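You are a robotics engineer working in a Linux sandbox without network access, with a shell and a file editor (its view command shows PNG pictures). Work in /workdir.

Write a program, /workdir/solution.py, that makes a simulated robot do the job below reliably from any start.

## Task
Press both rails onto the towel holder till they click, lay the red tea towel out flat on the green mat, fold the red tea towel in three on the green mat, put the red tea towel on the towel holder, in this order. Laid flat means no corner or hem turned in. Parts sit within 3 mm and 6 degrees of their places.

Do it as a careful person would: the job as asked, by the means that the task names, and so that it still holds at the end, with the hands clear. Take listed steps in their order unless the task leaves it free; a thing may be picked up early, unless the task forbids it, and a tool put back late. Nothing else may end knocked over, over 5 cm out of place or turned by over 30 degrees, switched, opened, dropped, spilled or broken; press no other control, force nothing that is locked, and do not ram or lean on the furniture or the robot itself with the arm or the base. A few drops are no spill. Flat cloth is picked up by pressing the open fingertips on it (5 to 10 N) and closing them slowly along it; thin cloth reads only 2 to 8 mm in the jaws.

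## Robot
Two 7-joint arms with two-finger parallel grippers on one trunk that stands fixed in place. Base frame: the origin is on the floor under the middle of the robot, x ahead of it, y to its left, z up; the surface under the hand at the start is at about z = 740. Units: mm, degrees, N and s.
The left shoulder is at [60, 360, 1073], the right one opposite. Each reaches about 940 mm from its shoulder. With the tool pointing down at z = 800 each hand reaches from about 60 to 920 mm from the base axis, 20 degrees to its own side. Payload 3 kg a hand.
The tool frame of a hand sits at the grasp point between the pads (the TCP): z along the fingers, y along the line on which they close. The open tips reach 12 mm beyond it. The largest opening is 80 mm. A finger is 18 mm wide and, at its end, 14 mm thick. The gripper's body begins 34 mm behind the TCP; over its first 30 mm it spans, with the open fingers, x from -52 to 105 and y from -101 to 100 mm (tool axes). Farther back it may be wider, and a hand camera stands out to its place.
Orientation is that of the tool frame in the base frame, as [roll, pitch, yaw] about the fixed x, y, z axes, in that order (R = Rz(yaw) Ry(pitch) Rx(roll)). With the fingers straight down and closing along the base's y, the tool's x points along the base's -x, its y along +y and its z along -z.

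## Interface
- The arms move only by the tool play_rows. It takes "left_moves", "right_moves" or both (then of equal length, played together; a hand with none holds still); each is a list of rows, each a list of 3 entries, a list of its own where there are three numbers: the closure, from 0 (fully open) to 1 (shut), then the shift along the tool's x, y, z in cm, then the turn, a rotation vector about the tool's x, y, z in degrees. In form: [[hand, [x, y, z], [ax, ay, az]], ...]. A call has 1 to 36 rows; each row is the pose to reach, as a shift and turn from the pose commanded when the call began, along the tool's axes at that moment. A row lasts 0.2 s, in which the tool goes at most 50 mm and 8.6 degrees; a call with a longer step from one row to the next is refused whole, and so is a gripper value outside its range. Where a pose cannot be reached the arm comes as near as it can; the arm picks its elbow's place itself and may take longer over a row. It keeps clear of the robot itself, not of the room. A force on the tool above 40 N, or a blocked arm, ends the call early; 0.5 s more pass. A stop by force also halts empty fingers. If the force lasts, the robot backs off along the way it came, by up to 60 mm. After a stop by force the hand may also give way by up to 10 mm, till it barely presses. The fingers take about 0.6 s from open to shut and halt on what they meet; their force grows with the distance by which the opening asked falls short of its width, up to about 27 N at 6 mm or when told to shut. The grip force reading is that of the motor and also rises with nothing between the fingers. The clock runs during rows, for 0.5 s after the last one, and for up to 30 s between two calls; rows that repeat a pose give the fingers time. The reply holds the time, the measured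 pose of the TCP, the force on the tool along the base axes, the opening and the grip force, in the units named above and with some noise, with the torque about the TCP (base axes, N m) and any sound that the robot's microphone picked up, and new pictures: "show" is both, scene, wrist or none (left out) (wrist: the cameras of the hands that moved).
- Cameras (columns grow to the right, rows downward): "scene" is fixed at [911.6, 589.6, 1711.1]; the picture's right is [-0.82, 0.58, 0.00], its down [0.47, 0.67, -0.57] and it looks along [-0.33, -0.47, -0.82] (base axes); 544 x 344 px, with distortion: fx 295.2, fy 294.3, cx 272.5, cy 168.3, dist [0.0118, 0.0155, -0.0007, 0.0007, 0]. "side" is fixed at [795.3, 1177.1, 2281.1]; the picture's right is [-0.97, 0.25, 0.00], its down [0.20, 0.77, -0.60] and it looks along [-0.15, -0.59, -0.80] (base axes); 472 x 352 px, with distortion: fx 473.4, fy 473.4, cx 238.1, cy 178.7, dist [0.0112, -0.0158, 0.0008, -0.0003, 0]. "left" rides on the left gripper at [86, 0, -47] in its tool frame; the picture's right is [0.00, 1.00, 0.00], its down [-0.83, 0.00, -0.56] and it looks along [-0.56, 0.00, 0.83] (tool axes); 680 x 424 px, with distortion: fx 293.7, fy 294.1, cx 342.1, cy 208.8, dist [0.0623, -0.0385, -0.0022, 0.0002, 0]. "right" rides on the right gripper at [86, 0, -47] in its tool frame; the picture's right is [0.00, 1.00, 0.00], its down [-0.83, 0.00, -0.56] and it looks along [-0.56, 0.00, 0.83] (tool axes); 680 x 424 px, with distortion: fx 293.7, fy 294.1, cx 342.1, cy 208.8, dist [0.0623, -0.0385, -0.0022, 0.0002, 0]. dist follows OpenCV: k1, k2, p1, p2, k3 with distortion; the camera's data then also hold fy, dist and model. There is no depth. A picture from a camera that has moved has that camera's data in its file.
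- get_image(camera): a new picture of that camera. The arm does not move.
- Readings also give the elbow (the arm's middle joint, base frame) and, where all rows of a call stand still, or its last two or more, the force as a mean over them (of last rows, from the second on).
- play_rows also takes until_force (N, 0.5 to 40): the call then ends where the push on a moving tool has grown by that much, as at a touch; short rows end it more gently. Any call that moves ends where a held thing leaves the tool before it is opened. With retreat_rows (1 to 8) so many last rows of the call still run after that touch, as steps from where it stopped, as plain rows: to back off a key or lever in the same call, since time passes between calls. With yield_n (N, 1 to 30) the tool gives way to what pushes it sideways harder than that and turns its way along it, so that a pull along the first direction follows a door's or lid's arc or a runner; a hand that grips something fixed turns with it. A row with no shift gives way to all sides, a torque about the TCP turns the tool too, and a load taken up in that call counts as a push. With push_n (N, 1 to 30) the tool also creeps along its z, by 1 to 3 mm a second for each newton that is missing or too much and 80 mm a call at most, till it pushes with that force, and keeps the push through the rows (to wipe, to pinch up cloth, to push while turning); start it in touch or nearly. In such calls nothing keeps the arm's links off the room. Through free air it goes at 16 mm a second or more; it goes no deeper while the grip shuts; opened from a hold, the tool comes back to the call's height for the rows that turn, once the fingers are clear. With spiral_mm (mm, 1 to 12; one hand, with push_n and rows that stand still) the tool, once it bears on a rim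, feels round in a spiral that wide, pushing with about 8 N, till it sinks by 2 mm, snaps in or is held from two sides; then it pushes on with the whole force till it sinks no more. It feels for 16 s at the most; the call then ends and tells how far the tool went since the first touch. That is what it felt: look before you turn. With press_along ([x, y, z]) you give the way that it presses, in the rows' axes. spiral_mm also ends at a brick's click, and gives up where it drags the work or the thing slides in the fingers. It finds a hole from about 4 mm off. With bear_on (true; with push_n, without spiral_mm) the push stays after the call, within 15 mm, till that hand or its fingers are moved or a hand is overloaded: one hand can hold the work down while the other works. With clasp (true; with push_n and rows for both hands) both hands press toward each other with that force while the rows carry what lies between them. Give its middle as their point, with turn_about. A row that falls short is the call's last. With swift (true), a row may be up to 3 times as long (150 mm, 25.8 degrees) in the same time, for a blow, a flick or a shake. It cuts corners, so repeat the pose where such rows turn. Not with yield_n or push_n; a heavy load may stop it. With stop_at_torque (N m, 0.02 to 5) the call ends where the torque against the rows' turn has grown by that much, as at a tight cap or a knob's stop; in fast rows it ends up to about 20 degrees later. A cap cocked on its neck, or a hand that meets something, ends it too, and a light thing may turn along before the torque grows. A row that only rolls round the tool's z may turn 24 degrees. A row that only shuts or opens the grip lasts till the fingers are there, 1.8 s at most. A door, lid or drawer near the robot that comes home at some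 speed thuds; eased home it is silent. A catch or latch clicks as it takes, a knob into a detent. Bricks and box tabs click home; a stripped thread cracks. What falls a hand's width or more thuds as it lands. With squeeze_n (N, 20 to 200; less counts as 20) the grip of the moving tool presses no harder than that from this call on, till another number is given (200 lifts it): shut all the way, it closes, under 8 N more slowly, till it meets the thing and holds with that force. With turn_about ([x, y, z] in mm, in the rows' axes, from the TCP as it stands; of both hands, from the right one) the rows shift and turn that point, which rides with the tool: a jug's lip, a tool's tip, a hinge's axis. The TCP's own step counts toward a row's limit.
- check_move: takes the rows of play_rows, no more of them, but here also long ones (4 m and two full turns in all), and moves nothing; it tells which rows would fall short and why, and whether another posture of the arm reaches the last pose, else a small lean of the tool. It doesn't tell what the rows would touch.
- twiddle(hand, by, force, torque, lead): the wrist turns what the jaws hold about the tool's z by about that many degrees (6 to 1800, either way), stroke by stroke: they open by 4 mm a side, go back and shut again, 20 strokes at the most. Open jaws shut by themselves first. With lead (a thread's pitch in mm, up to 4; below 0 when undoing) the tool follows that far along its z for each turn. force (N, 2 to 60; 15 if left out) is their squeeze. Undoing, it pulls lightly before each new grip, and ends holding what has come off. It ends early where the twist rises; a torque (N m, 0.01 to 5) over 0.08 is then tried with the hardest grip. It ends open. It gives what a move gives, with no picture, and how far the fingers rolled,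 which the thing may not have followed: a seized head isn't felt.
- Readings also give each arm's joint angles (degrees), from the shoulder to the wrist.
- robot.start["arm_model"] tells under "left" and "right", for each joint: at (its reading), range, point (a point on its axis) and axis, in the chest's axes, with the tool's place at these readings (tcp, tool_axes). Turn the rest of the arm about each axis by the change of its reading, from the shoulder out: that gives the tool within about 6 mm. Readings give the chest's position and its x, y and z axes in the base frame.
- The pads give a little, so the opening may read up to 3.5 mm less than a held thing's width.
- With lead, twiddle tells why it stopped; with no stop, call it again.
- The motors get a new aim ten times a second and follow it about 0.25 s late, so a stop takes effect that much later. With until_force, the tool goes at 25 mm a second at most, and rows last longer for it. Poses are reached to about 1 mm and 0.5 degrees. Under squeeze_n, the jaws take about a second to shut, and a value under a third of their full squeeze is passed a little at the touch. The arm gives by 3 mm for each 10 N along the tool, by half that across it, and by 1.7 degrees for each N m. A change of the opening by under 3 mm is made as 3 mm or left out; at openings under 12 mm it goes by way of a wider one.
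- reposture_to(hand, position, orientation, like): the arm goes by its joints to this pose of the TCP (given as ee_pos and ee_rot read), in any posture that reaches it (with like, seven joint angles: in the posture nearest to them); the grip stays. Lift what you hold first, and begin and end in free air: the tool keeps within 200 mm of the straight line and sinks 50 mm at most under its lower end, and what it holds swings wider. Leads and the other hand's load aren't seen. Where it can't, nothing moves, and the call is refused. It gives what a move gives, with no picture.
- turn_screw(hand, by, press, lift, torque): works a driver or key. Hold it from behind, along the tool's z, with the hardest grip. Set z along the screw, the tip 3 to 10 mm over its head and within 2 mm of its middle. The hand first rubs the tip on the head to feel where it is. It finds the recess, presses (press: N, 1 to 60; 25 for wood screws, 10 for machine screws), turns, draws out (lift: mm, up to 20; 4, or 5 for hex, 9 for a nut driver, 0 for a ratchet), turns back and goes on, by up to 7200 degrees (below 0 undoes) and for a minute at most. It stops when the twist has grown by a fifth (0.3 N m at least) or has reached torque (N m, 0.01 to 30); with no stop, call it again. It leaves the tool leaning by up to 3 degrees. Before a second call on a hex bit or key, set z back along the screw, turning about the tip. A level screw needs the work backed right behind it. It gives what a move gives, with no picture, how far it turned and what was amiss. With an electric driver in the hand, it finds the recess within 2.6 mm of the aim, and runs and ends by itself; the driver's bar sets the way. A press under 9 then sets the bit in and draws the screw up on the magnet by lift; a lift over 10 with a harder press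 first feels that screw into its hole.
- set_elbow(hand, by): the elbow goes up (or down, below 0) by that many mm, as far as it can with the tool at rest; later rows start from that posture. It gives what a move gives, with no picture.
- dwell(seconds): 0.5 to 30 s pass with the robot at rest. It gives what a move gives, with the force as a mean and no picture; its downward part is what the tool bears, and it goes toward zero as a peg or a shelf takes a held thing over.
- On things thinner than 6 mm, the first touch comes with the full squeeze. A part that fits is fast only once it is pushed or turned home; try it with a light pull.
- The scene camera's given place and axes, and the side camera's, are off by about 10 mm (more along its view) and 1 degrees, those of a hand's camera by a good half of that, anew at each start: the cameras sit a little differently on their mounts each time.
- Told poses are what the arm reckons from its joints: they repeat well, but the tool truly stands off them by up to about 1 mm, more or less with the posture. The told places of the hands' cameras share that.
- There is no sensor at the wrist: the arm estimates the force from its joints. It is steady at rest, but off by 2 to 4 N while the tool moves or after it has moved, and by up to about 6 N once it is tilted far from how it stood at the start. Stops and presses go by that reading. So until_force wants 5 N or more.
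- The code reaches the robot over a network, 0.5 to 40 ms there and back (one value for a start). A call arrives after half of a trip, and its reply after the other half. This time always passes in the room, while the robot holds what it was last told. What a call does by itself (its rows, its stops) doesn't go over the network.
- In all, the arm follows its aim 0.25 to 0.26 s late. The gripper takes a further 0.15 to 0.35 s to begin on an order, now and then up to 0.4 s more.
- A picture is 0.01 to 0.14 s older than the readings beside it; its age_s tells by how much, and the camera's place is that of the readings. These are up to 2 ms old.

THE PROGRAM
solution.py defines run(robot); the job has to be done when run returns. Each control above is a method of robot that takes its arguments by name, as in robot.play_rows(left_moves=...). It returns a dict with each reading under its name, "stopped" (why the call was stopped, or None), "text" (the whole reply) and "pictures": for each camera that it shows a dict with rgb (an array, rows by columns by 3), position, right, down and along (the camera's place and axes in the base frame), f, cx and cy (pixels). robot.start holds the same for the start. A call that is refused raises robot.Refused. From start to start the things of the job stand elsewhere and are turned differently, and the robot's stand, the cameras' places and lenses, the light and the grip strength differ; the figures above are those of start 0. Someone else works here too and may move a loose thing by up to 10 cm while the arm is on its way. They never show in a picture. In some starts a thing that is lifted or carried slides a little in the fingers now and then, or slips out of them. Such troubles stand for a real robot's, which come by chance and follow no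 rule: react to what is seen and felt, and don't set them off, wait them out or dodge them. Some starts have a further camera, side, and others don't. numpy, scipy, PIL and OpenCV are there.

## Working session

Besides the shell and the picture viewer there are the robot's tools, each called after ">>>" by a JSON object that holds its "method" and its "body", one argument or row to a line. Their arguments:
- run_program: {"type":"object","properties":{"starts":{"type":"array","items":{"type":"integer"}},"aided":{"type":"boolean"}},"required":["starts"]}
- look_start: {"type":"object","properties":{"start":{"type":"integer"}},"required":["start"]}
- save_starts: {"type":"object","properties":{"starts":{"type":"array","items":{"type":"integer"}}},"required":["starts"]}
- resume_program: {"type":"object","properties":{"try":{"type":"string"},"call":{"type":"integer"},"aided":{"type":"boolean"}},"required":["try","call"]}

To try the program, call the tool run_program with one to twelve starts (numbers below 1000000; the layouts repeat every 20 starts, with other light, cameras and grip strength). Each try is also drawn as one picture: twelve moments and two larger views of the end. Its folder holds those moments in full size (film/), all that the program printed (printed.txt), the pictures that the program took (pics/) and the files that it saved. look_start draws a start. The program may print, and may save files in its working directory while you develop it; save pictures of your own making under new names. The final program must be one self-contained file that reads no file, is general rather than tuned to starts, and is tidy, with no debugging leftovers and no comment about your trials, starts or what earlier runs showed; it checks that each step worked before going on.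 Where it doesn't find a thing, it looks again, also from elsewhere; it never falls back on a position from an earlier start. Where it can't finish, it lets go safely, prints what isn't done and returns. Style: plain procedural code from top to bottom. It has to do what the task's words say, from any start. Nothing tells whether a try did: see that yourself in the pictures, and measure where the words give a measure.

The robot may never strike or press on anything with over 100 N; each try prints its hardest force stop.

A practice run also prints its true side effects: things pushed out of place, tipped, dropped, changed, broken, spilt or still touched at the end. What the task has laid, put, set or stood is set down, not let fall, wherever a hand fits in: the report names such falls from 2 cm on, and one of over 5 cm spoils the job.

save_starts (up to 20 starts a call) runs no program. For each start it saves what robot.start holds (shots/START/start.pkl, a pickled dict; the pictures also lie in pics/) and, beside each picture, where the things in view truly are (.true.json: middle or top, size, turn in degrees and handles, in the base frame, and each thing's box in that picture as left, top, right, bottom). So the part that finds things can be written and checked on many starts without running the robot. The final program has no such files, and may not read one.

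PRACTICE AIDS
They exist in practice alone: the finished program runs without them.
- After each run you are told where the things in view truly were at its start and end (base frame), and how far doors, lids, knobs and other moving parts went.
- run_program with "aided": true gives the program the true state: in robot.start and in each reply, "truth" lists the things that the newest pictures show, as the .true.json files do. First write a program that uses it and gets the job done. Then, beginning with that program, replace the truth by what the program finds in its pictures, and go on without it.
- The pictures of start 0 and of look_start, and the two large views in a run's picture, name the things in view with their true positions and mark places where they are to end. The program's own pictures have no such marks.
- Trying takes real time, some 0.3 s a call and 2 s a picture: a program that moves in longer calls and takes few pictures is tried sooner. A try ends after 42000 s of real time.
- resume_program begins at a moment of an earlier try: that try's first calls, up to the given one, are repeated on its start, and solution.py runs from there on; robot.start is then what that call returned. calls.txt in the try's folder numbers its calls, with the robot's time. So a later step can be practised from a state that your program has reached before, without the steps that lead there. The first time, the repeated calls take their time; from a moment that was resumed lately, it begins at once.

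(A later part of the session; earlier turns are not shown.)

>>> {"method": "run_program", "body": {
  "starts": [61,63,65,67,68,71,72,74,75,76,77,78],
  "aided": true
}}

```text
start 61: the program ran to its end; ended at 732 s after 308 calls; force stops 0; side effects: th towel is still touched; picture: runs/050_start61/film.png
truly, at the start (base frame, mm): towel holder middle [644.0, -203.0, 754.0], turned -129.0 degrees; side rail middle [621.0, -231.0, 778.0], turned -129.0 degrees; side rail middle [666.0, -175.0, 778.0], turned -129.0 degrees; red tea towel middle [497.0, 426.0, 763.0], its own corners [[532.0, 392.0, 741.0], [559.0, 303.0, 766.0], [416.0, 449.0, 741.0], [535.0, 562.0, 741.0]], 25% lying open; green mat top [620.0, 45.0, 740.0], turned -90.0 degrees; towel holder top [644.0, -203.0, 754.0], turned -129.0 degrees
truly, at the end (base frame, mm): towel holder middle [622.0, -382.0, 754.0], turned -133.0 degrees; side rail middle [554.0, -455.0, 778.0], turned -133.0 degrees; side rail middle [690.0, -308.0, 778.0], turned -133.0 degrees; red tea towel middle [561.0, 344.0, 751.0], its own corners [[534.0, 402.0, 759.0], [554.0, 390.0, 759.0], [625.0, 130.0, 741.0], [517.0, 204.0, 755.0]], 33% lying open; green mat top [620.0, 45.0, 740.0], turned -90.0 degrees; towel holder top [622.0, -382.0, 754.0], turned -133.0 degrees
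 for share in (1, 1, 1, 1, 0.8, 0.6, 0.4, 0.2, 0, 0)] for hand in spots},
    ~~~~^^^^^^^^^^^^^^^^^^^^^^^^^^^^^^^^^^^^^^^^^^^^^^^^^^^^^^^^^^^^^^^^^^^^^^^^^^^^^^^^^^^^^^^^^^^^^^^^^^^^^^^^^^^^^^^^^^^^^^^^
         push_n=8)
         ^^^^^^^^^
  File "solution.py", line 1548, in play
    if _tm.time() - _D['t0'] > LIMIT: raise Late()
                                      ^^^^^^^^^^^^
<run_path>.Late

start 63: the program ran to its end; ended at 688 s after 312 calls; force stops 3, the hardest at 53 N; side effects: th towel is still touched; picture: runs/050_start63/film.png
truly, at the start (base frame, mm): towel holder middle [451.0, -245.0, 754.0], turned -96.0 degrees; side rail middle [448.0, -280.0, 778.0], turned -96.0 degrees; side rail middle [455.0, -209.0, 778.0], turned -96.0 degrees; red tea towel middle [369.0, 459.0, 761.0], its own corners [[396.0, 440.0, 741.0], [440.0, 370.0, 763.0], [303.0, 479.0, 786.0], [434.0, 582.0, 741.0]], 22% lying open; green mat top [470.0, 45.0, 740.0], turned -90.0 degrees
truly, at the end (base frame, mm): towel holder middle [543.0, -413.0, 754.0], turned -99.0 degrees; side rail middle [527.0, -511.0, 778.0], turned -99.0 degrees; side rail middle [559.0, -314.0, 778.0], turned -99.0 degrees; red tea towel middle [574.0, 68.0, 747.0], its own corners [[621.0, -174.0, 741.0], [513.0, -68.0, 746.0], [600.0, 283.0, 774.0], [426.0, 210.0, 741.0]], 53% lying open; green mat top [470.0, 45.0, 740.0], turned -90.0 degrees; towel holder top [543.0, -413.0, 754.0], turned -99.0 degrees
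^^^^^^^^^^^^^^^^^^^^^^^^^^^^^
  File "solution.py", line 215, in travel
    if not play(robot, {hand: poses[:36] for hand, poses in rows.items()}, **named):
           ~~~~^^^^^^^^^^^^^^^^^^^^^^^^^^^^^^^^^^^^^^^^^^^^^^^^^^^^^^^^^^^^^^^^^^^^
  File "solution.py", line 1548, in play
    if _tm.time() - _D['t0'] > LIMIT: raise Late()
                                      ^^^^^^^^^^^^
<run_path>.Late

start 65: the program ran to its end; ended at 680 s after 297 calls; force stops 1, the hardest at 57 N; side effects: th towel is still touched; picture: runs/050_start65/film.png
truly, at the start (base frame, mm): towel holder middle [527.0, -388.0, 754.0], turned 176.0 degrees; side rail middle [491.0, -385.0, 778.0], turned 176.0 degrees; side rail middle [563.0, -391.0, 778.0], turned 176.0 degrees; red tea towel middle [495.0, 332.0, 767.0], its own corners [[516.0, 312.0, 741.0], [573.0, 244.0, 767.0], [432.0, 313.0, 743.0], [506.0, 478.0, 741.0]], 20% lying open; green mat top [520.0, -55.0, 740.0], turned -90.0 degrees; towel holder top [527.0, -388.0, 754.0], turned 176.0 degrees
truly, at the end (base frame, mm): towel holder middle [475.0, -501.0, 754.0], turned -180.0 degrees; side rail middle [375.0, -501.0, 778.0], turned -180.0 degrees; side rail middle [575.0, -501.0, 778.0], turned -180.0 degrees; red tea towel middle [504.0, -49.0, 746.0], its own corners [[561.0, -3.0, 741.0], [408.0, 107.0, 745.0], [382.0, -258.0, 741.0], [640.0, -245.0, 743.0]], 72% lying open; green mat top [520.0, -55.0, 740.0], turned -90.0 degrees; towel holder top [475.0, -501.0, 754.0], turned -180.0 degrees
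 ~~~~^^^^^^^^^^^^^^^^^^^^^^^^^^^^^^^^^^^^^^^^^^^^^^^^^^^^^^^^^^^^^^^^^^^^^^^^^^^^^^^^^^^^^^^^^^^^^
                 for hand, (position, axes, opening) in here.items()})
                 ^^^^^^^^^^^^^^^^^^^^^^^^^^^^^^^^^^^^^^^^^^^^^^^^^^^^^
  File "solution.py", line 1548, in play
    if _tm.time() - _D['t0'] > LIMIT: raise Late()
                                      ^^^^^^^^^^^^
<run_path>.Late

start 67: the program ran to its end; ended at 577 s after 229 calls; force stops 0; side effects: none; picture: runs/050_start67/film.png
truly, at the start (base frame, mm): towel holder middle [583.0, -304.0, 754.0], turned 60.0 degrees; side rail middle [601.0, -273.0, 778.0], turned 60.0 degrees; side rail middle [565.0, -336.0, 778.0], turned 60.0 degrees; red tea towel middle [558.0, 433.0, 764.0], its own corners [[585.0, 412.0, 741.0], [638.0, 340.0, 762.0], [479.0, 461.0, 772.0], [617.0, 554.0, 743.0]], 20% lying open; green mat top [570.0, 45.0, 740.0], turned -90.0 degrees; towel holder top [583.0, -304.0, 754.0], turned 60.0 degrees
truly, at the end (base frame, mm): towel holder middle [590.0, -402.0, 754.0], turned 58.0 degrees; side rail middle [643.0, -317.0, 778.0], turned 58.0 degrees; side rail middle [537.0, -487.0, 778.0], turned 58.0 degrees; red tea towel middle [586.0, 46.0, 742.0], its own corners [[715.0, -177.0, 741.0], [457.0, -161.0, 744.0], [447.0, 266.0, 741.0], [715.0, 257.0, 754.0]], 95% lying open; green mat top [570.0, 45.0, 740.0], turned -90.0 degrees; towel holder top [590.0, -402.0, 754.0], turned 58.0 degrees
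st=1, **route_between(goals))
  File "solution.py", line 215, in travel
    if not play(robot, {hand: poses[:36] for hand, poses in rows.items()}, **named):
           ~~~~^^^^^^^^^^^^^^^^^^^^^^^^^^^^^^^^^^^^^^^^^^^^^^^^^^^^^^^^^^^^^^^^^^^^
  File "solution.py", line 1548, in play
    if _tm.time() - _D['t0'] > LIMIT: raise Late()
                                      ^^^^^^^^^^^^
<run_path>.Late

start 68: the program ran to its end; ended at 699 s after 282 calls; force stops 0; side effects: th towel is still touched; picture: runs/050_start68/film.png
truly, at the start (base frame, mm): towel holder middle [601.0, -382.0, 754.0], turned 84.0 degrees; side rail middle [605.0, -346.0, 778.0], turned 84.0 degrees; side rail middle [598.0, -418.0, 778.0], turned 84.0 degrees; red tea towel middle [568.0, 256.0, 762.0], its own corners [[596.0, 232.0, 741.0], [625.0, 152.0, 771.0], [448.0, 333.0, 742.0], [634.0, 378.0, 747.0]], 24% lying open; green mat top [620.0, -105.0, 740.0], turned -90.0 degrees; towel holder top [601.0, -382.0, 754.0], turned 84.0 degrees
truly, at the end (base frame, mm): towel holder middle [700.0, -564.0, 754.0], turned 81.0 degrees; side rail middle [716.0, -465.0, 778.0], turned 81.0 degrees; side rail middle [684.0, -663.0, 778.0], turned 81.0 degrees; red tea towel middle [648.0, 29.0, 745.0], its own corners [[557.0, 149.0, 743.0], [455.0, 76.0, 756.0], [704.0, -206.0, 741.0], [611.0, -47.0, 742.0]], 52% lying open; green mat top [620.0, -105.0, 740.0], turned -90.0 degrees; towel holder top [700.0, -564.0, 754.0], turned 81.0 degrees; water board middle [755.0, -105.0, 324.0], turned -90.0 degrees
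^^^^^^
  File "solution.py", line 230, in let_go
    play(robot, {hand: [(position, axes, opening)] for hand, (position, axes) in here.items()})
    ~~~~^^^^^^^^^^^^^^^^^^^^^^^^^^^^^^^^^^^^^^^^^^^^^^^^^^^^^^^^^^^^^^^^^^^^^^^^^^^^^^^^^^^^^^^
  File "solution.py", line 1548, in play
    if _tm.time() - _D['t0'] > LIMIT: raise Late()
                                      ^^^^^^^^^^^^
<run_path>.Late

start 71: the program ran to its end; ended at 330 s after 136 calls; force stops 0; side effects: none; picture: runs/050_start71/film.png
truly, at the start (base frame, mm): towel holder middle [456.0, -450.0, 754.0], turned -21.0 degrees; side rail middle [490.0, -463.0, 778.0], turned -21.0 degrees; side rail middle [423.0, -436.0, 778.0], turned -21.0 degrees; red tea towel middle [384.0, 328.0, 763.0], its own corners [[424.0, 312.0, 741.0], [460.0, 227.0, 767.0], [327.0, 335.0, 741.0], [441.0, 447.0, 758.0]], 24% lying open; green mat top [470.0, -105.0, 740.0], turned -90.0 degrees; towel holder top [456.0, -450.0, 754.0], turned -21.0 degrees
truly, at the end (base frame, mm): towel holder middle [448.0, -447.0, 754.0], turned -17.0 degrees; side rail middle [543.0, -476.0, 778.0], turned -17.0 degrees; side rail middle [352.0, -418.0, 778.0], turned -17.0 degrees; red tea towel middle [455.0, -435.0, 761.0], its own corners [[367.0, -545.0, 764.0], [424.0, -298.0, 760.0], [533.0, -332.0, 755.0], [471.0, -585.0, 755.0]], 32% lying open; green mat top [470.0, -105.0, 740.0], turned -90.0 degrees; towel holder top [448.0, -447.0, 754.0], turned -17.0 degrees
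Done: both rails clicked on, the towel folded in three and on the holder.

start 72: the program ran to its end; ended at 651 s after 266 calls; force stops 1, the hardest at 52 N; side effects: th towel is still touched; picture: runs/050_start72/film.png
truly, at the start (base frame, mm): towel holder middle [562.0, -341.0, 754.0], turned 146.0 degrees; side rail middle [532.0, -321.0, 778.0], turned 146.0 degrees; side rail middle [592.0, -361.0, 778.0], turned 146.0 degrees; red tea towel middle [402.0, 374.0, 758.0], its own corners [[442.0, 362.0, 741.0], [509.0, 282.0, 762.0], [331.0, 378.0, 741.0], [458.0, 480.0, 750.0]], 26% lying open; green mat top [470.0, 45.0, 740.0], turned -90.0 degrees; towel holder top [562.0, -341.0, 754.0], turned 146.0 degrees
truly, at the end (base frame, mm): towel holder middle [581.0, -378.0, 754.0], turned 149.0 degrees; side rail middle [495.0, -327.0, 778.0], turned 149.0 degrees; side rail middle [667.0, -428.0, 778.0], turned 150.0 degrees; red tea towel middle [437.0, 49.0, 743.0], its own corners [[550.0, -166.0, 741.0], [382.0, -179.0, 741.0], [377.0, 263.0, 741.0], [486.0, 236.0, 741.0]], 73% lying open; green mat top [470.0, 45.0, 740.0], turned -90.0 degrees; towel holder top [581.0, -378.0, 754.0], turned 149.0 degrees
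^^^^^^^^^^^^^^^^^^^^^^^^^^^^^
  File "solution.py", line 215, in travel
    if not play(robot, {hand: poses[:36] for hand, poses in rows.items()}, **named):
           ~~~~^^^^^^^^^^^^^^^^^^^^^^^^^^^^^^^^^^^^^^^^^^^^^^^^^^^^^^^^^^^^^^^^^^^^
  File "solution.py", line 1548, in play
    if _tm.time() - _D['t0'] > LIMIT: raise Late()
                                      ^^^^^^^^^^^^
<run_path>.Late

start 74: the program ran to its end; ended at 719 s after 318 calls; force stops 0; side effects: th towel is still touched; picture: runs/050_start74/film.png
truly, at the start (base frame, mm): towel holder middle [693.0, -396.0, 754.0], turned -107.0 degrees; side rail middle [682.0, -431.0, 778.0], turned -107.0 degrees; side rail middle [703.0, -362.0, 778.0], turned -107.0 degrees; red tea towel middle [539.0, 270.0, 762.0], its own corners [[579.0, 259.0, 742.0], [608.0, 164.0, 769.0], [431.0, 311.0, 743.0], [599.0, 388.0, 751.0]], 24% lying open; green mat top [620.0, -105.0, 740.0], turned -90.0 degrees; towel holder top [693.0, -396.0, 754.0], turned -107.0 degrees
truly, at the end (base frame, mm): towel holder middle [723.0, -573.0, 754.0], turned -108.0 degrees; side rail middle [692.0, -668.0, 778.0], turned -108.0 degrees; side rail middle [755.0, -478.0, 778.0], turned -108.0 degrees; red tea towel middle [551.0, 302.0, 756.0], its own corners [[598.0, 260.0, 796.0], [533.0, 201.0, 746.0], [532.0, 178.0, 741.0], [603.0, 246.0, 753.0]], 22% lying open; green mat top [620.0, -105.0, 740.0], turned -90.0 degrees; towel holder top [723.0, -573.0, 754.0], turned -108.0 degrees
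st=1, **route_between(goals))
  File "solution.py", line 215, in travel
    if not play(robot, {hand: poses[:36] for hand, poses in rows.items()}, **named):
           ~~~~^^^^^^^^^^^^^^^^^^^^^^^^^^^^^^^^^^^^^^^^^^^^^^^^^^^^^^^^^^^^^^^^^^^^
  File "solution.py", line 1548, in play
    if _tm.time() - _D['t0'] > LIMIT: raise Late()
                                      ^^^^^^^^^^^^
<run_path>.Late

start 75: the program ran to its end; ended at 457 s after 197 calls; force stops 0; side effects: none; picture: runs/050_start75/film.png
truly, at the start (base frame, mm): towel holder middle [449.0, -415.0, 754.0], turned 86.0 degrees; side rail middle [452.0, -379.0, 778.0], turned 86.0 degrees; side rail middle [447.0, -451.0, 778.0], turned 86.0 degrees; red tea towel middle [384.0, 417.0, 760.0], its own corners [[423.0, 397.0, 741.0], [475.0, 323.0, 742.0], [290.0, 449.0, 741.0], [420.0, 535.0, 741.0]], 24% lying open; green mat top [470.0, -5.0, 740.0], turned -90.0 degrees; towel holder top [449.0, -415.0, 754.0], turned 86.0 degrees
truly, at the end (base frame, mm): towel holder middle [453.0, -414.0, 754.0], turned 81.0 degrees; side rail middle [468.0, -315.0, 778.0], turned 81.0 degrees; side rail middle [438.0, -512.0, 778.0], turned 81.0 degrees; red tea towel middle [459.0, -417.0, 762.0], its own corners [[592.0, -500.0, 755.0], [331.0, -466.0, 767.0], [328.0, -328.0, 757.0], [586.0, -370.0, 755.0]], 32% lying open; green mat top [470.0, -5.0, 740.0], turned -90.0 degrees; towel holder top [453.0, -414.0, 754.0], turned 81.0 degrees
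Done: both rails clicked on, the towel folded in three and on the holder.

start 76: the program ran to its end; ended at 700 s after 292 calls; force stops 5, the hardest at 76 N; side effects: th towel is still touched; picture: runs/050_start76/film.png
truly, at the start (base frame, mm): towel holder middle [446.0, -514.0, 754.0], turned 88.0 degrees; side rail middle [447.0, -478.0, 778.0], turned 88.0 degrees; side rail middle [444.0, -550.0, 778.0], turned 88.0 degrees; red tea towel middle [418.0, 273.0, 763.0], its own corners [[450.0, 255.0, 741.0], [496.0, 181.0, 767.0], [302.0, 305.0, 743.0], [464.0, 405.0, 754.0]], 23% lying open; green mat top [470.0, -105.0, 740.0], turned -90.0 degrees; towel holder top [446.0, -514.0, 754.0], turned 88.0 degrees
truly, at the end (base frame, mm): towel holder middle [472.0, -560.0, 754.0], turned 83.0 degrees; side rail middle [485.0, -461.0, 778.0], turned 83.0 degrees; side rail middle [459.0, -660.0, 778.0], turned 83.0 degrees; red tea towel middle [608.0, -12.0, 750.0], its own corners [[632.0, -203.0, 745.0], [629.0, -199.0, 741.0], [567.0, 184.0, 746.0], [634.0, 167.0, 744.0]], 26% lying open; green mat top [470.0, -105.0, 740.0], turned -90.0 degrees; towel holder top [472.0, -560.0, 754.0], turned 83.0 degrees
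^^^^^^^^^^^^^^^^^^^^^^^^^^^^^
  File "solution.py", line 215, in travel
    if not play(robot, {hand: poses[:36] for hand, poses in rows.items()}, **named):
           ~~~~^^^^^^^^^^^^^^^^^^^^^^^^^^^^^^^^^^^^^^^^^^^^^^^^^^^^^^^^^^^^^^^^^^^^
  File "solution.py", line 1548, in play
    if _tm.time() - _D['t0'] > LIMIT: raise Late()
                                      ^^^^^^^^^^^^
<run_path>.Late

start 77: the program ran to its end; ended at 678 s after 302 calls; force stops 0; side effects: th towel is still touched; picture: runs/050_start77/film.png
truly, at the start (base frame, mm): towel holder middle [548.0, -468.0, 754.0], turned -172.0 degrees; side rail middle [513.0, -473.0, 778.0], turned -172.0 degrees; side rail middle [584.0, -463.0, 778.0], turned -172.0 degrees; red tea towel middle [437.0, 305.0, 759.0], its own corners [[476.0, 298.0, 741.0], [526.0, 206.0, 760.0], [348.0, 406.0, 741.0], [501.0, 380.0, 749.0]], 27% lying open; green mat top [470.0, -105.0, 740.0], turned -90.0 degrees; towel holder top [548.0, -468.0, 754.0], turned -172.0 degrees
truly, at the end (base frame, mm): towel holder middle [453.0, -553.0, 754.0], turned -175.0 degrees; side rail middle [354.0, -562.0, 778.0], turned 5.0 degrees; side rail middle [553.0, -544.0, 778.0], turned -175.0 degrees; red tea towel middle [585.0, -12.0, 750.0], its own corners [[471.0, -145.0, 750.0], [554.0, -196.0, 747.0], [496.0, 134.0, 741.0], [647.0, 186.0, 741.0]], 43% lying open; green mat top [470.0, -105.0, 740.0], turned -90.0 degrees; towel holder top [453.0, -553.0, 754.0], turned -175.0 degrees
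^^^^^^^^^^^^^^^^^^^^^^^^^^^^^
  File "solution.py", line 215, in travel
    if not play(robot, {hand: poses[:36] for hand, poses in rows.items()}, **named):
           ~~~~^^^^^^^^^^^^^^^^^^^^^^^^^^^^^^^^^^^^^^^^^^^^^^^^^^^^^^^^^^^^^^^^^^^^
  File "solution.py", line 1548, in play
    if _tm.time() - _D['t0'] > LIMIT: raise Late()
                                      ^^^^^^^^^^^^
<run_path>.Late

start 78: the program ran to its end; ended at 644 s after 283 calls; force stops 3, the hardest at 76 N; side effects: none; picture: runs/050_start78/film.png
truly, at the start (base frame, mm): towel holder middle [449.0, -381.0, 754.0], turned -29.0 degrees; side rail middle [480.0, -398.0, 778.0], turned -29.0 degrees; side rail middle [417.0, -363.0, 778.0], turned -29.0 degrees; red tea towel middle [305.0, 309.0, 763.0], its own corners [[337.0, 285.0, 741.0], [379.0, 213.0, 784.0], [225.0, 311.0, 743.0], [327.0, 470.0, 745.0]], 23% lying open; green mat top [420.0, -55.0, 740.0], turned -90.0 degrees; towel holder top [449.0, -381.0, 754.0], turned -29.0 degrees
truly, at the end (base frame, mm): towel holder middle [501.0, -483.0, 754.0], turned -26.0 degrees; side rail middle [591.0, -527.0, 778.0], turned -26.0 degrees; side rail middle [412.0, -438.0, 778.0], turned -26.0 degrees; red tea towel middle [408.0, -92.0, 743.0], its own corners [[526.0, -316.0, 749.0], [284.0, -294.0, 741.0], [278.0, 131.0, 742.0], [552.0, 116.0, 741.0]], 91% lying open; green mat top [420.0, -55.0, 740.0], turned -90.0 degrees; towel holder top [501.0, -483.0, 754.0], turned -26.0 degrees
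st=1, **route_between(goals))
  File "solution.py", line 215, in travel
    if not play(robot, {hand: poses[:36] for hand, poses in rows.items()}, **named):
           ~~~~^^^^^^^^^^^^^^^^^^^^^^^^^^^^^^^^^^^^^^^^^^^^^^^^^^^^^^^^^^^^^^^^^^^^
  File "solution.py", line 1548, in play
    if _tm.time() - _D['t0'] > LIMIT: raise Late()
                                      ^^^^^^^^^^^^
<run_path>.Late
```

```bash
cd /workdir; python3 dev/story.py 050; grep -h "stopped" runs/050*/log.txt | grep -v until_force | cut -c1-250
```

```text
050_start61 MOVE@245 [14:.25] O t T t L [16:.49] F< L [19:.77] D [20:.91] D [21:.91] F+ L [24:.89] D [25:.96] D [26:.97] F< L [29:.88] D [30:.89] F+ L [33:.9] D [34:.9] D [35:.93] F< L [38:.75] D [39:.84] F+ L [42:.79] D [43:.82] F< L [46:.8] D [47:.86] F+ L [50:.8] D [51:.84] F< L [54:.81] D [55:.85] F+ L [58:.88] D [59:.9] D [60:.93] O t T t L [62:.54] O t T

050_start63 MOVE@224 [14:.22] O t T t L [16:.57] F< L [19:.52] F+ L [22:.48] O t T p! t L [25:.48] F+ L [28:.68] F< L [31:.88] D [32:.94] F+ L [35:.77] D [36:.94] STOP173 F< L [39:.85] STOP186 F+ L [42:.77] D [43:.88] F< L [46:.93] D [47:.94] F+ L [50:.8] D [51:.88] STOP245 p! [52:.88] D [53:.91] F+ L [56:.77] D [57:.89] STOP278 p! [58:.88] D [59:.91] O t T t L [61:.57] F<

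050_start65 MOVE@201 [14:.2] O t T t L [16:.45] O t T t L [18:.56] F< L [21:.69] F+ L [24:.76] D [25:.89] STOP117 p! [26:.89] F+ L [29:.87] D [30:.89] F< L [33:.86] D [34:.98] FOLD@3485 [35:.36] MOVE@3818 [37:.36] CARRY [39:.31] [40:.31] O t T [41:.19] MOVE@4277 [44:.19] O t T p! p! p! t! [50:.2] O t T t L [52:.29] O t T t L [54:.38] F< L

050_start67 MOVE@296 [14:.2] O t T t L [16:.36] O t T t L [18:.32] O t T t L [20:.19] O t T t L [22:.21] O t T t L [24:.45] O t T t L [26:.52] F< L [29:.62] F+ L [32:.52] O t T t L [34:.58] F< L [37:.9] D

050_start68 MOVE@271 [14:.24] O t T t L [16:.52] F< L [19:.88] D [20:.89] F+ L [23:.76] D [24:.8] F< L [27:.77] F+ L [30:.64] F< L [33:.85] D [34:.89] D [35:.93] F+ L [38:.74] D [39:.79] F< L [42:.78] D [43:.85] F+ L [46:.65] F< L [49:.75] D [50:.79] F+ L [53:.79] D [54:.87] O t T t L [56:.47] O t T t L

050_start71 MOVE@225 [14:.24] O t T t L [17:.54] F< L [20:.74] D [21:.74] F+ L [24:.94] D [25:.99] FOLD@2092 [26:.34] MOVE@2510 [28:.34] CARRY [30:.32]

050_start72 MOVE@231 [14:.26] O t T t L [17:.52] F< L [20:.7] F+ L [23:.53] O t T t L [25:.56] F< L [28:.38] O t T t L [30:.42] F< L [33:.4] F+ L [36:.6] O t T t L [38:.44] F+ L [41:.43] STOP206 F< L [44:.65] F+ L [47:.67] F< L [50:.88] STOP247 F< L [53:.81] D [54:.81]

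050_start74 MOVE@558 [15:.24] O t T t L [17:.4] O t T t L [19:.5] F< L [22:.75] F+ L [25:.9] D [26:.91] F< L [29:.91] D [30:.94] D [31:.98] F+ L [34:.8] D [35:.81] F< L [38:.97] D [39:.99] F+ L [42:.83] D [43:.89] F< L [46:.99] D [47:.99] D [48:.99] F+ L [51:.84] D [52:.88] F< L [55:.99] F+ L [58:.84] D [59:.9] O t T

050_start75 STOP29 MOVE@269 [16:.24] O t T t L [19:.48] F+ L [22:.57] F< L [25:.44] O t T t L [27:.33] O t T t L [29:.51] F< L [32:.75] D [33:.96] D [34:.98] FOLD@4014 [35:.33] MOVE@4198 [37:.33] CARRY [39:.32]

050_start76 MOVE@240 [14:.23] O t T t L [17:.55] F< L [20:.82] D [21:.88] F+ L [24:.83] D [25:.99] FOLD@1936 [26:.35] MOVE@2400 [28:.35] CARRY [30:.31] [31:.31] O t T [32:.2] MOVE@3417 [34:.2] O t T t L [36:.37] O t T t L [38:.62] F< L [41:.91] F+ L [44:.79] D [45:.88] STOP230 p! [46:.88] p! [47:.81] D STOP246 [48:.82] D STOP252 [49:.82] STOP258 STOP259 F< L! [52:.32] O t T t L [55:.28] O

050_start77 STOP17 STOP27 STOP57 MOVE@788 [32:.27] O t T t L [35:.5] F+ L [38:.61] F< L [41:.67] F+ L [44:.62] O t T t L [46:.49] p! [47:.49] O t T t L [49:.41] O t T t L [51:.53] F< L! [55:.19] O t T t L [58:.27] O t T t L

050_start78 STOP28 MOVE@270 [16:.23] O STOP59 t T t L [19:.46] F< L [22:.42] STOP93 p! [23:.42] O t T t L [26:.55] p! [28:.56] O t T t L [31:.48] F< L [34:.43] O t T t L [37:.35] F< L [40:.62] STOP200 F< L [43:.6] O p! t T t L [47:.48] STOP241 F< L [50:.49] O t T t L [53:.59] F< L

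 379.0 4031     ! call 173 {'push_n': 8} l [367.1, 252.6, 757.3] F[-1.4, 0.6, -1.1] w43.8 r [368.0, -161.1, 755.9] F[0.9, 0.1, 2.1] w46.1 miss 3 stopped in row 5 (right hand): the force on the tool passed its limit at 53 N (the reading []
 405.6 4177     ! call 186 {'push_n': 8} l [526.0, 258.4, 755.7] F[-0.1, 0.3, 1.0] w10.4 r [570.2, -157.6, 754.6] F[-1.2, -0.3, 0.8] w8.8 miss 2 stopped in row 8 (right hand): the held thing left the tool; the commanded pose is now the []
 526.2 4945     ! call 245 {'push_n': 8} l [363.3, 245.8, 757.2] F[-1.6, 0.5, 0.9] w43.0 r [372.6, -158.7, 755.4] F[-2.0, -0.1, 0.5] w42.1 miss 2 stopped in row 5 (right hand): the force on the tool passed its limit at 48 N (the reading []
 594.7 5359     ! call 278 {'push_n': 8} l [365.1, 249.8, 757.1] F[-0.4, -0.1, -0.6] w56.2 r [368.4, -161.0, 755.6] F[-1.1, 1.0, 0.7] w55.8 miss 2 stopped in row 3 (right hand): the force on the tool passed its limit at 52 N (the reading []
 255.0 2531     ! call 117 {'push_n': 8} l [418.4, 156.4, 755.5] F[-0.8, -0.5, 1.3] w45.2 r [414.7, -259.3, 756.4] F[0.7, -0.6, 5.2] w43.6 miss 2 stopped in row 5 (right hand): the force on the tool passed its limit at 57 N (the reading []
 500.7 5010     ! call 206 {'push_n': 8} l [499.6, 200.5, 754.9] F[-1.1, 0.3, 1.0] w2.9 r [602.7, -81.2, 758.8] F[0.4, -2.8, 2.3] w9.6 miss 3 stopped in row 8 (right hand): the held thing left the tool; the commanded pose is now the []
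 606.0 5708     ! call 247 {'push_n': 8} l [368.8, 251.4, 757.4] F[-0.5, 0.5, 1.4] w2.9 r [357.9, -155.5, 755.5] F[-0.5, -1.0, 3.6] w2.9 miss 2 stopped in row 9 (right hand): the force on the tool passed its limit at 52 N (the reading []
  40.5  170     ! call 29 {} r [454.9, -316.4, 822.4] F[-0.9, -1.2, -0.7] w0.0 miss 1 stopped in row 6 (right hand): the held thing left the tool; the commanded pose is now the []
 557.7 5038     ! call 230 {'push_n': 8} l [367.6, 106.9, 756.1] F[-0.2, -1.7, 2.2] w55.8 r [362.4, -308.8, 756.6] F[1.0, -0.3, 4.1] w56.2 miss 3 stopped in row 4 (right hand): the force on the tool passed its limit at 64 N (the reading []
 592.5 5218     ! call 246 {'push_n': 7} l [353.2, 60.2, 754.6] F[-0.1, -0.2, 3.7] w60.1 r [355.7, -257.9, 756.1] F[-2.0, -1.5, 1.2] w60.1 miss 17 stopped in row 4 (right hand): the force on the tool passed its limit at 56 N (the reading []
 603.9 5261     ! call 252 {'push_n': 7} l [352.7, 59.1, 754.7] F[0.8, -0.5, 3.0] w59.8 r [354.9, -259.4, 756.0] F[-0.7, -0.7, 1.5] w52.9 miss 17 stopped in row 5 (right hand): the force on the tool passed its limit at 56 N (the reading []
 616.4 5313     ! call 258 {'push_n': 8} l [383.0, 109.0, 755.6] F[-1.5, -0.1, 2.7] w46.4 r [380.6, -303.9, 757.2] F[1.3, 1.6, 1.0] w46.8 miss 2 stopped in row 5 (right hand): the force on the tool passed its limit at 76 N (the reading []
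 616.9 5318     ! call 259 {} l [382.8, 109.1, 755.7] F[-1.6, -0.8, 3.1] w18.7 r [380.7, -304.2, 756.6] F[0.9, -0.6, 2.1] w36.7 miss 13 stopped in row 1 (right hand): the force on the tool passed its limit at 50 N (the reading []
  23.1  101     ! call 17 {} r [448.8, -481.9, 822.4] F[0.0, 1.4, -0.6] w0.0 miss 1 stopped in row 6 (right hand): the held thing left the tool; the commanded pose is now the []
  37.3  154     ! call 27 {} r [449.0, -481.6, 823.1] F[-0.5, 1.1, 0.0] w0.0 miss 0 stopped in row 4 (right hand): the held thing left the tool; the commanded pose is now the ['heard: thud']
  84.3  342     ! call 57 {} r [362.6, -374.0, 847.8] F[-1.8, -0.4, 0.7] w0.0 miss 260 stopped in row 7 (right hand): the held thing left the tool; the commanded pose is now the []
  37.9  155     ! call 28 {} r [519.2, -418.7, 823.4] F[1.5, -1.9, -1.3] w0.0 miss 20 stopped in row 5 (right hand): the held thing left the tool; the commanded pose is now the []
 102.0  435         ! call 59 {'push_n': 8} l [375.4, 248.0, 756.7] F[-0.2, -1.2, -1.2] w33.8 miss 1 stopped in row 6 (left hand): the force on the tool passed its limit at 58 N (the readings []
 186.2 1651     ! call 93 {'push_n': 8} l [409.5, 63.6, 754.3] F[-1.3, -0.7, 1.4] w55.6 r [350.1, -222.3, 756.9] F[1.8, -0.9, 2.0] w55.6 miss 2 stopped in row 4 (right hand): the force on the tool passed its limit at 76 N (the reading []
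 453.7 4521     ! call 200 {'push_n': 8} l [361.2, 155.2, 756.0] F[-0.2, -0.2, -1.2] w20.5 r [377.2, -205.4, 757.3] F[1.0, -0.5, 0.8] w21.1 miss 1 stopped in row 7 (right hand): the force on the tool passed its limit at 51 N (the reading []
 544.8 5239     ! call 241 {'push_n': 8} l [489.8, 113.8, 755.0] F[-0.7, 0.8, 0.2] w31.3 r [653.1, -167.8, 756.8] F[0.4, -0.7, 4.9] w31.6 miss 2 stopped in row 6 (right hand): the held thing left the tool; the commanded pose is now the []
```

```bash
cd /workdir; ls; ls src dev; wc -l src/*; ls runs 2>/dev/null | tail -15
```

```text
__pycache__
build.sh
dev
pics
runs
shots
solution.py
src
start0
dev:
after.py
allv.py
base.py
body_carry.py
body_carry_across.py
body_carry_along.py
body_catch.py
body_film.py
body_lay.py
body_plough1.py
body_pull.py
body_push_carry.py
body_rub.py
body_seat.py
cam.py
carry_view.py
cells.py
choose.py
close.py
corpus.py
edit.py
fake.py
hooks.py
landed.py
layouts.py
lays.py
mk.py
mont.py
mont2.py
off.py
peeks.py
short.sh
src_013
src_020
src_044
src_045
src_050
story.py
strip.py
towels.py

src:
10_head.py
20_motion.py
30_vision.py
40_rails.py
50_cloth_vision.py
60_cloth.py
90_run.py
   69 src/10_head.py
  272 src/20_motion.py
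  240 src/30_vision.py
  328 src/40_rails.py
  250 src/50_cloth_vision.py
  269 src/60_cloth.py
   62 src/90_run.py
 1490 total
047_start14
048_start14
049_start14
050_start61
050_start63
050_start65
050_start67
050_start68
050_start71
050_start72
050_start74
050_start75
050_start76
050_start77
050_start78
```

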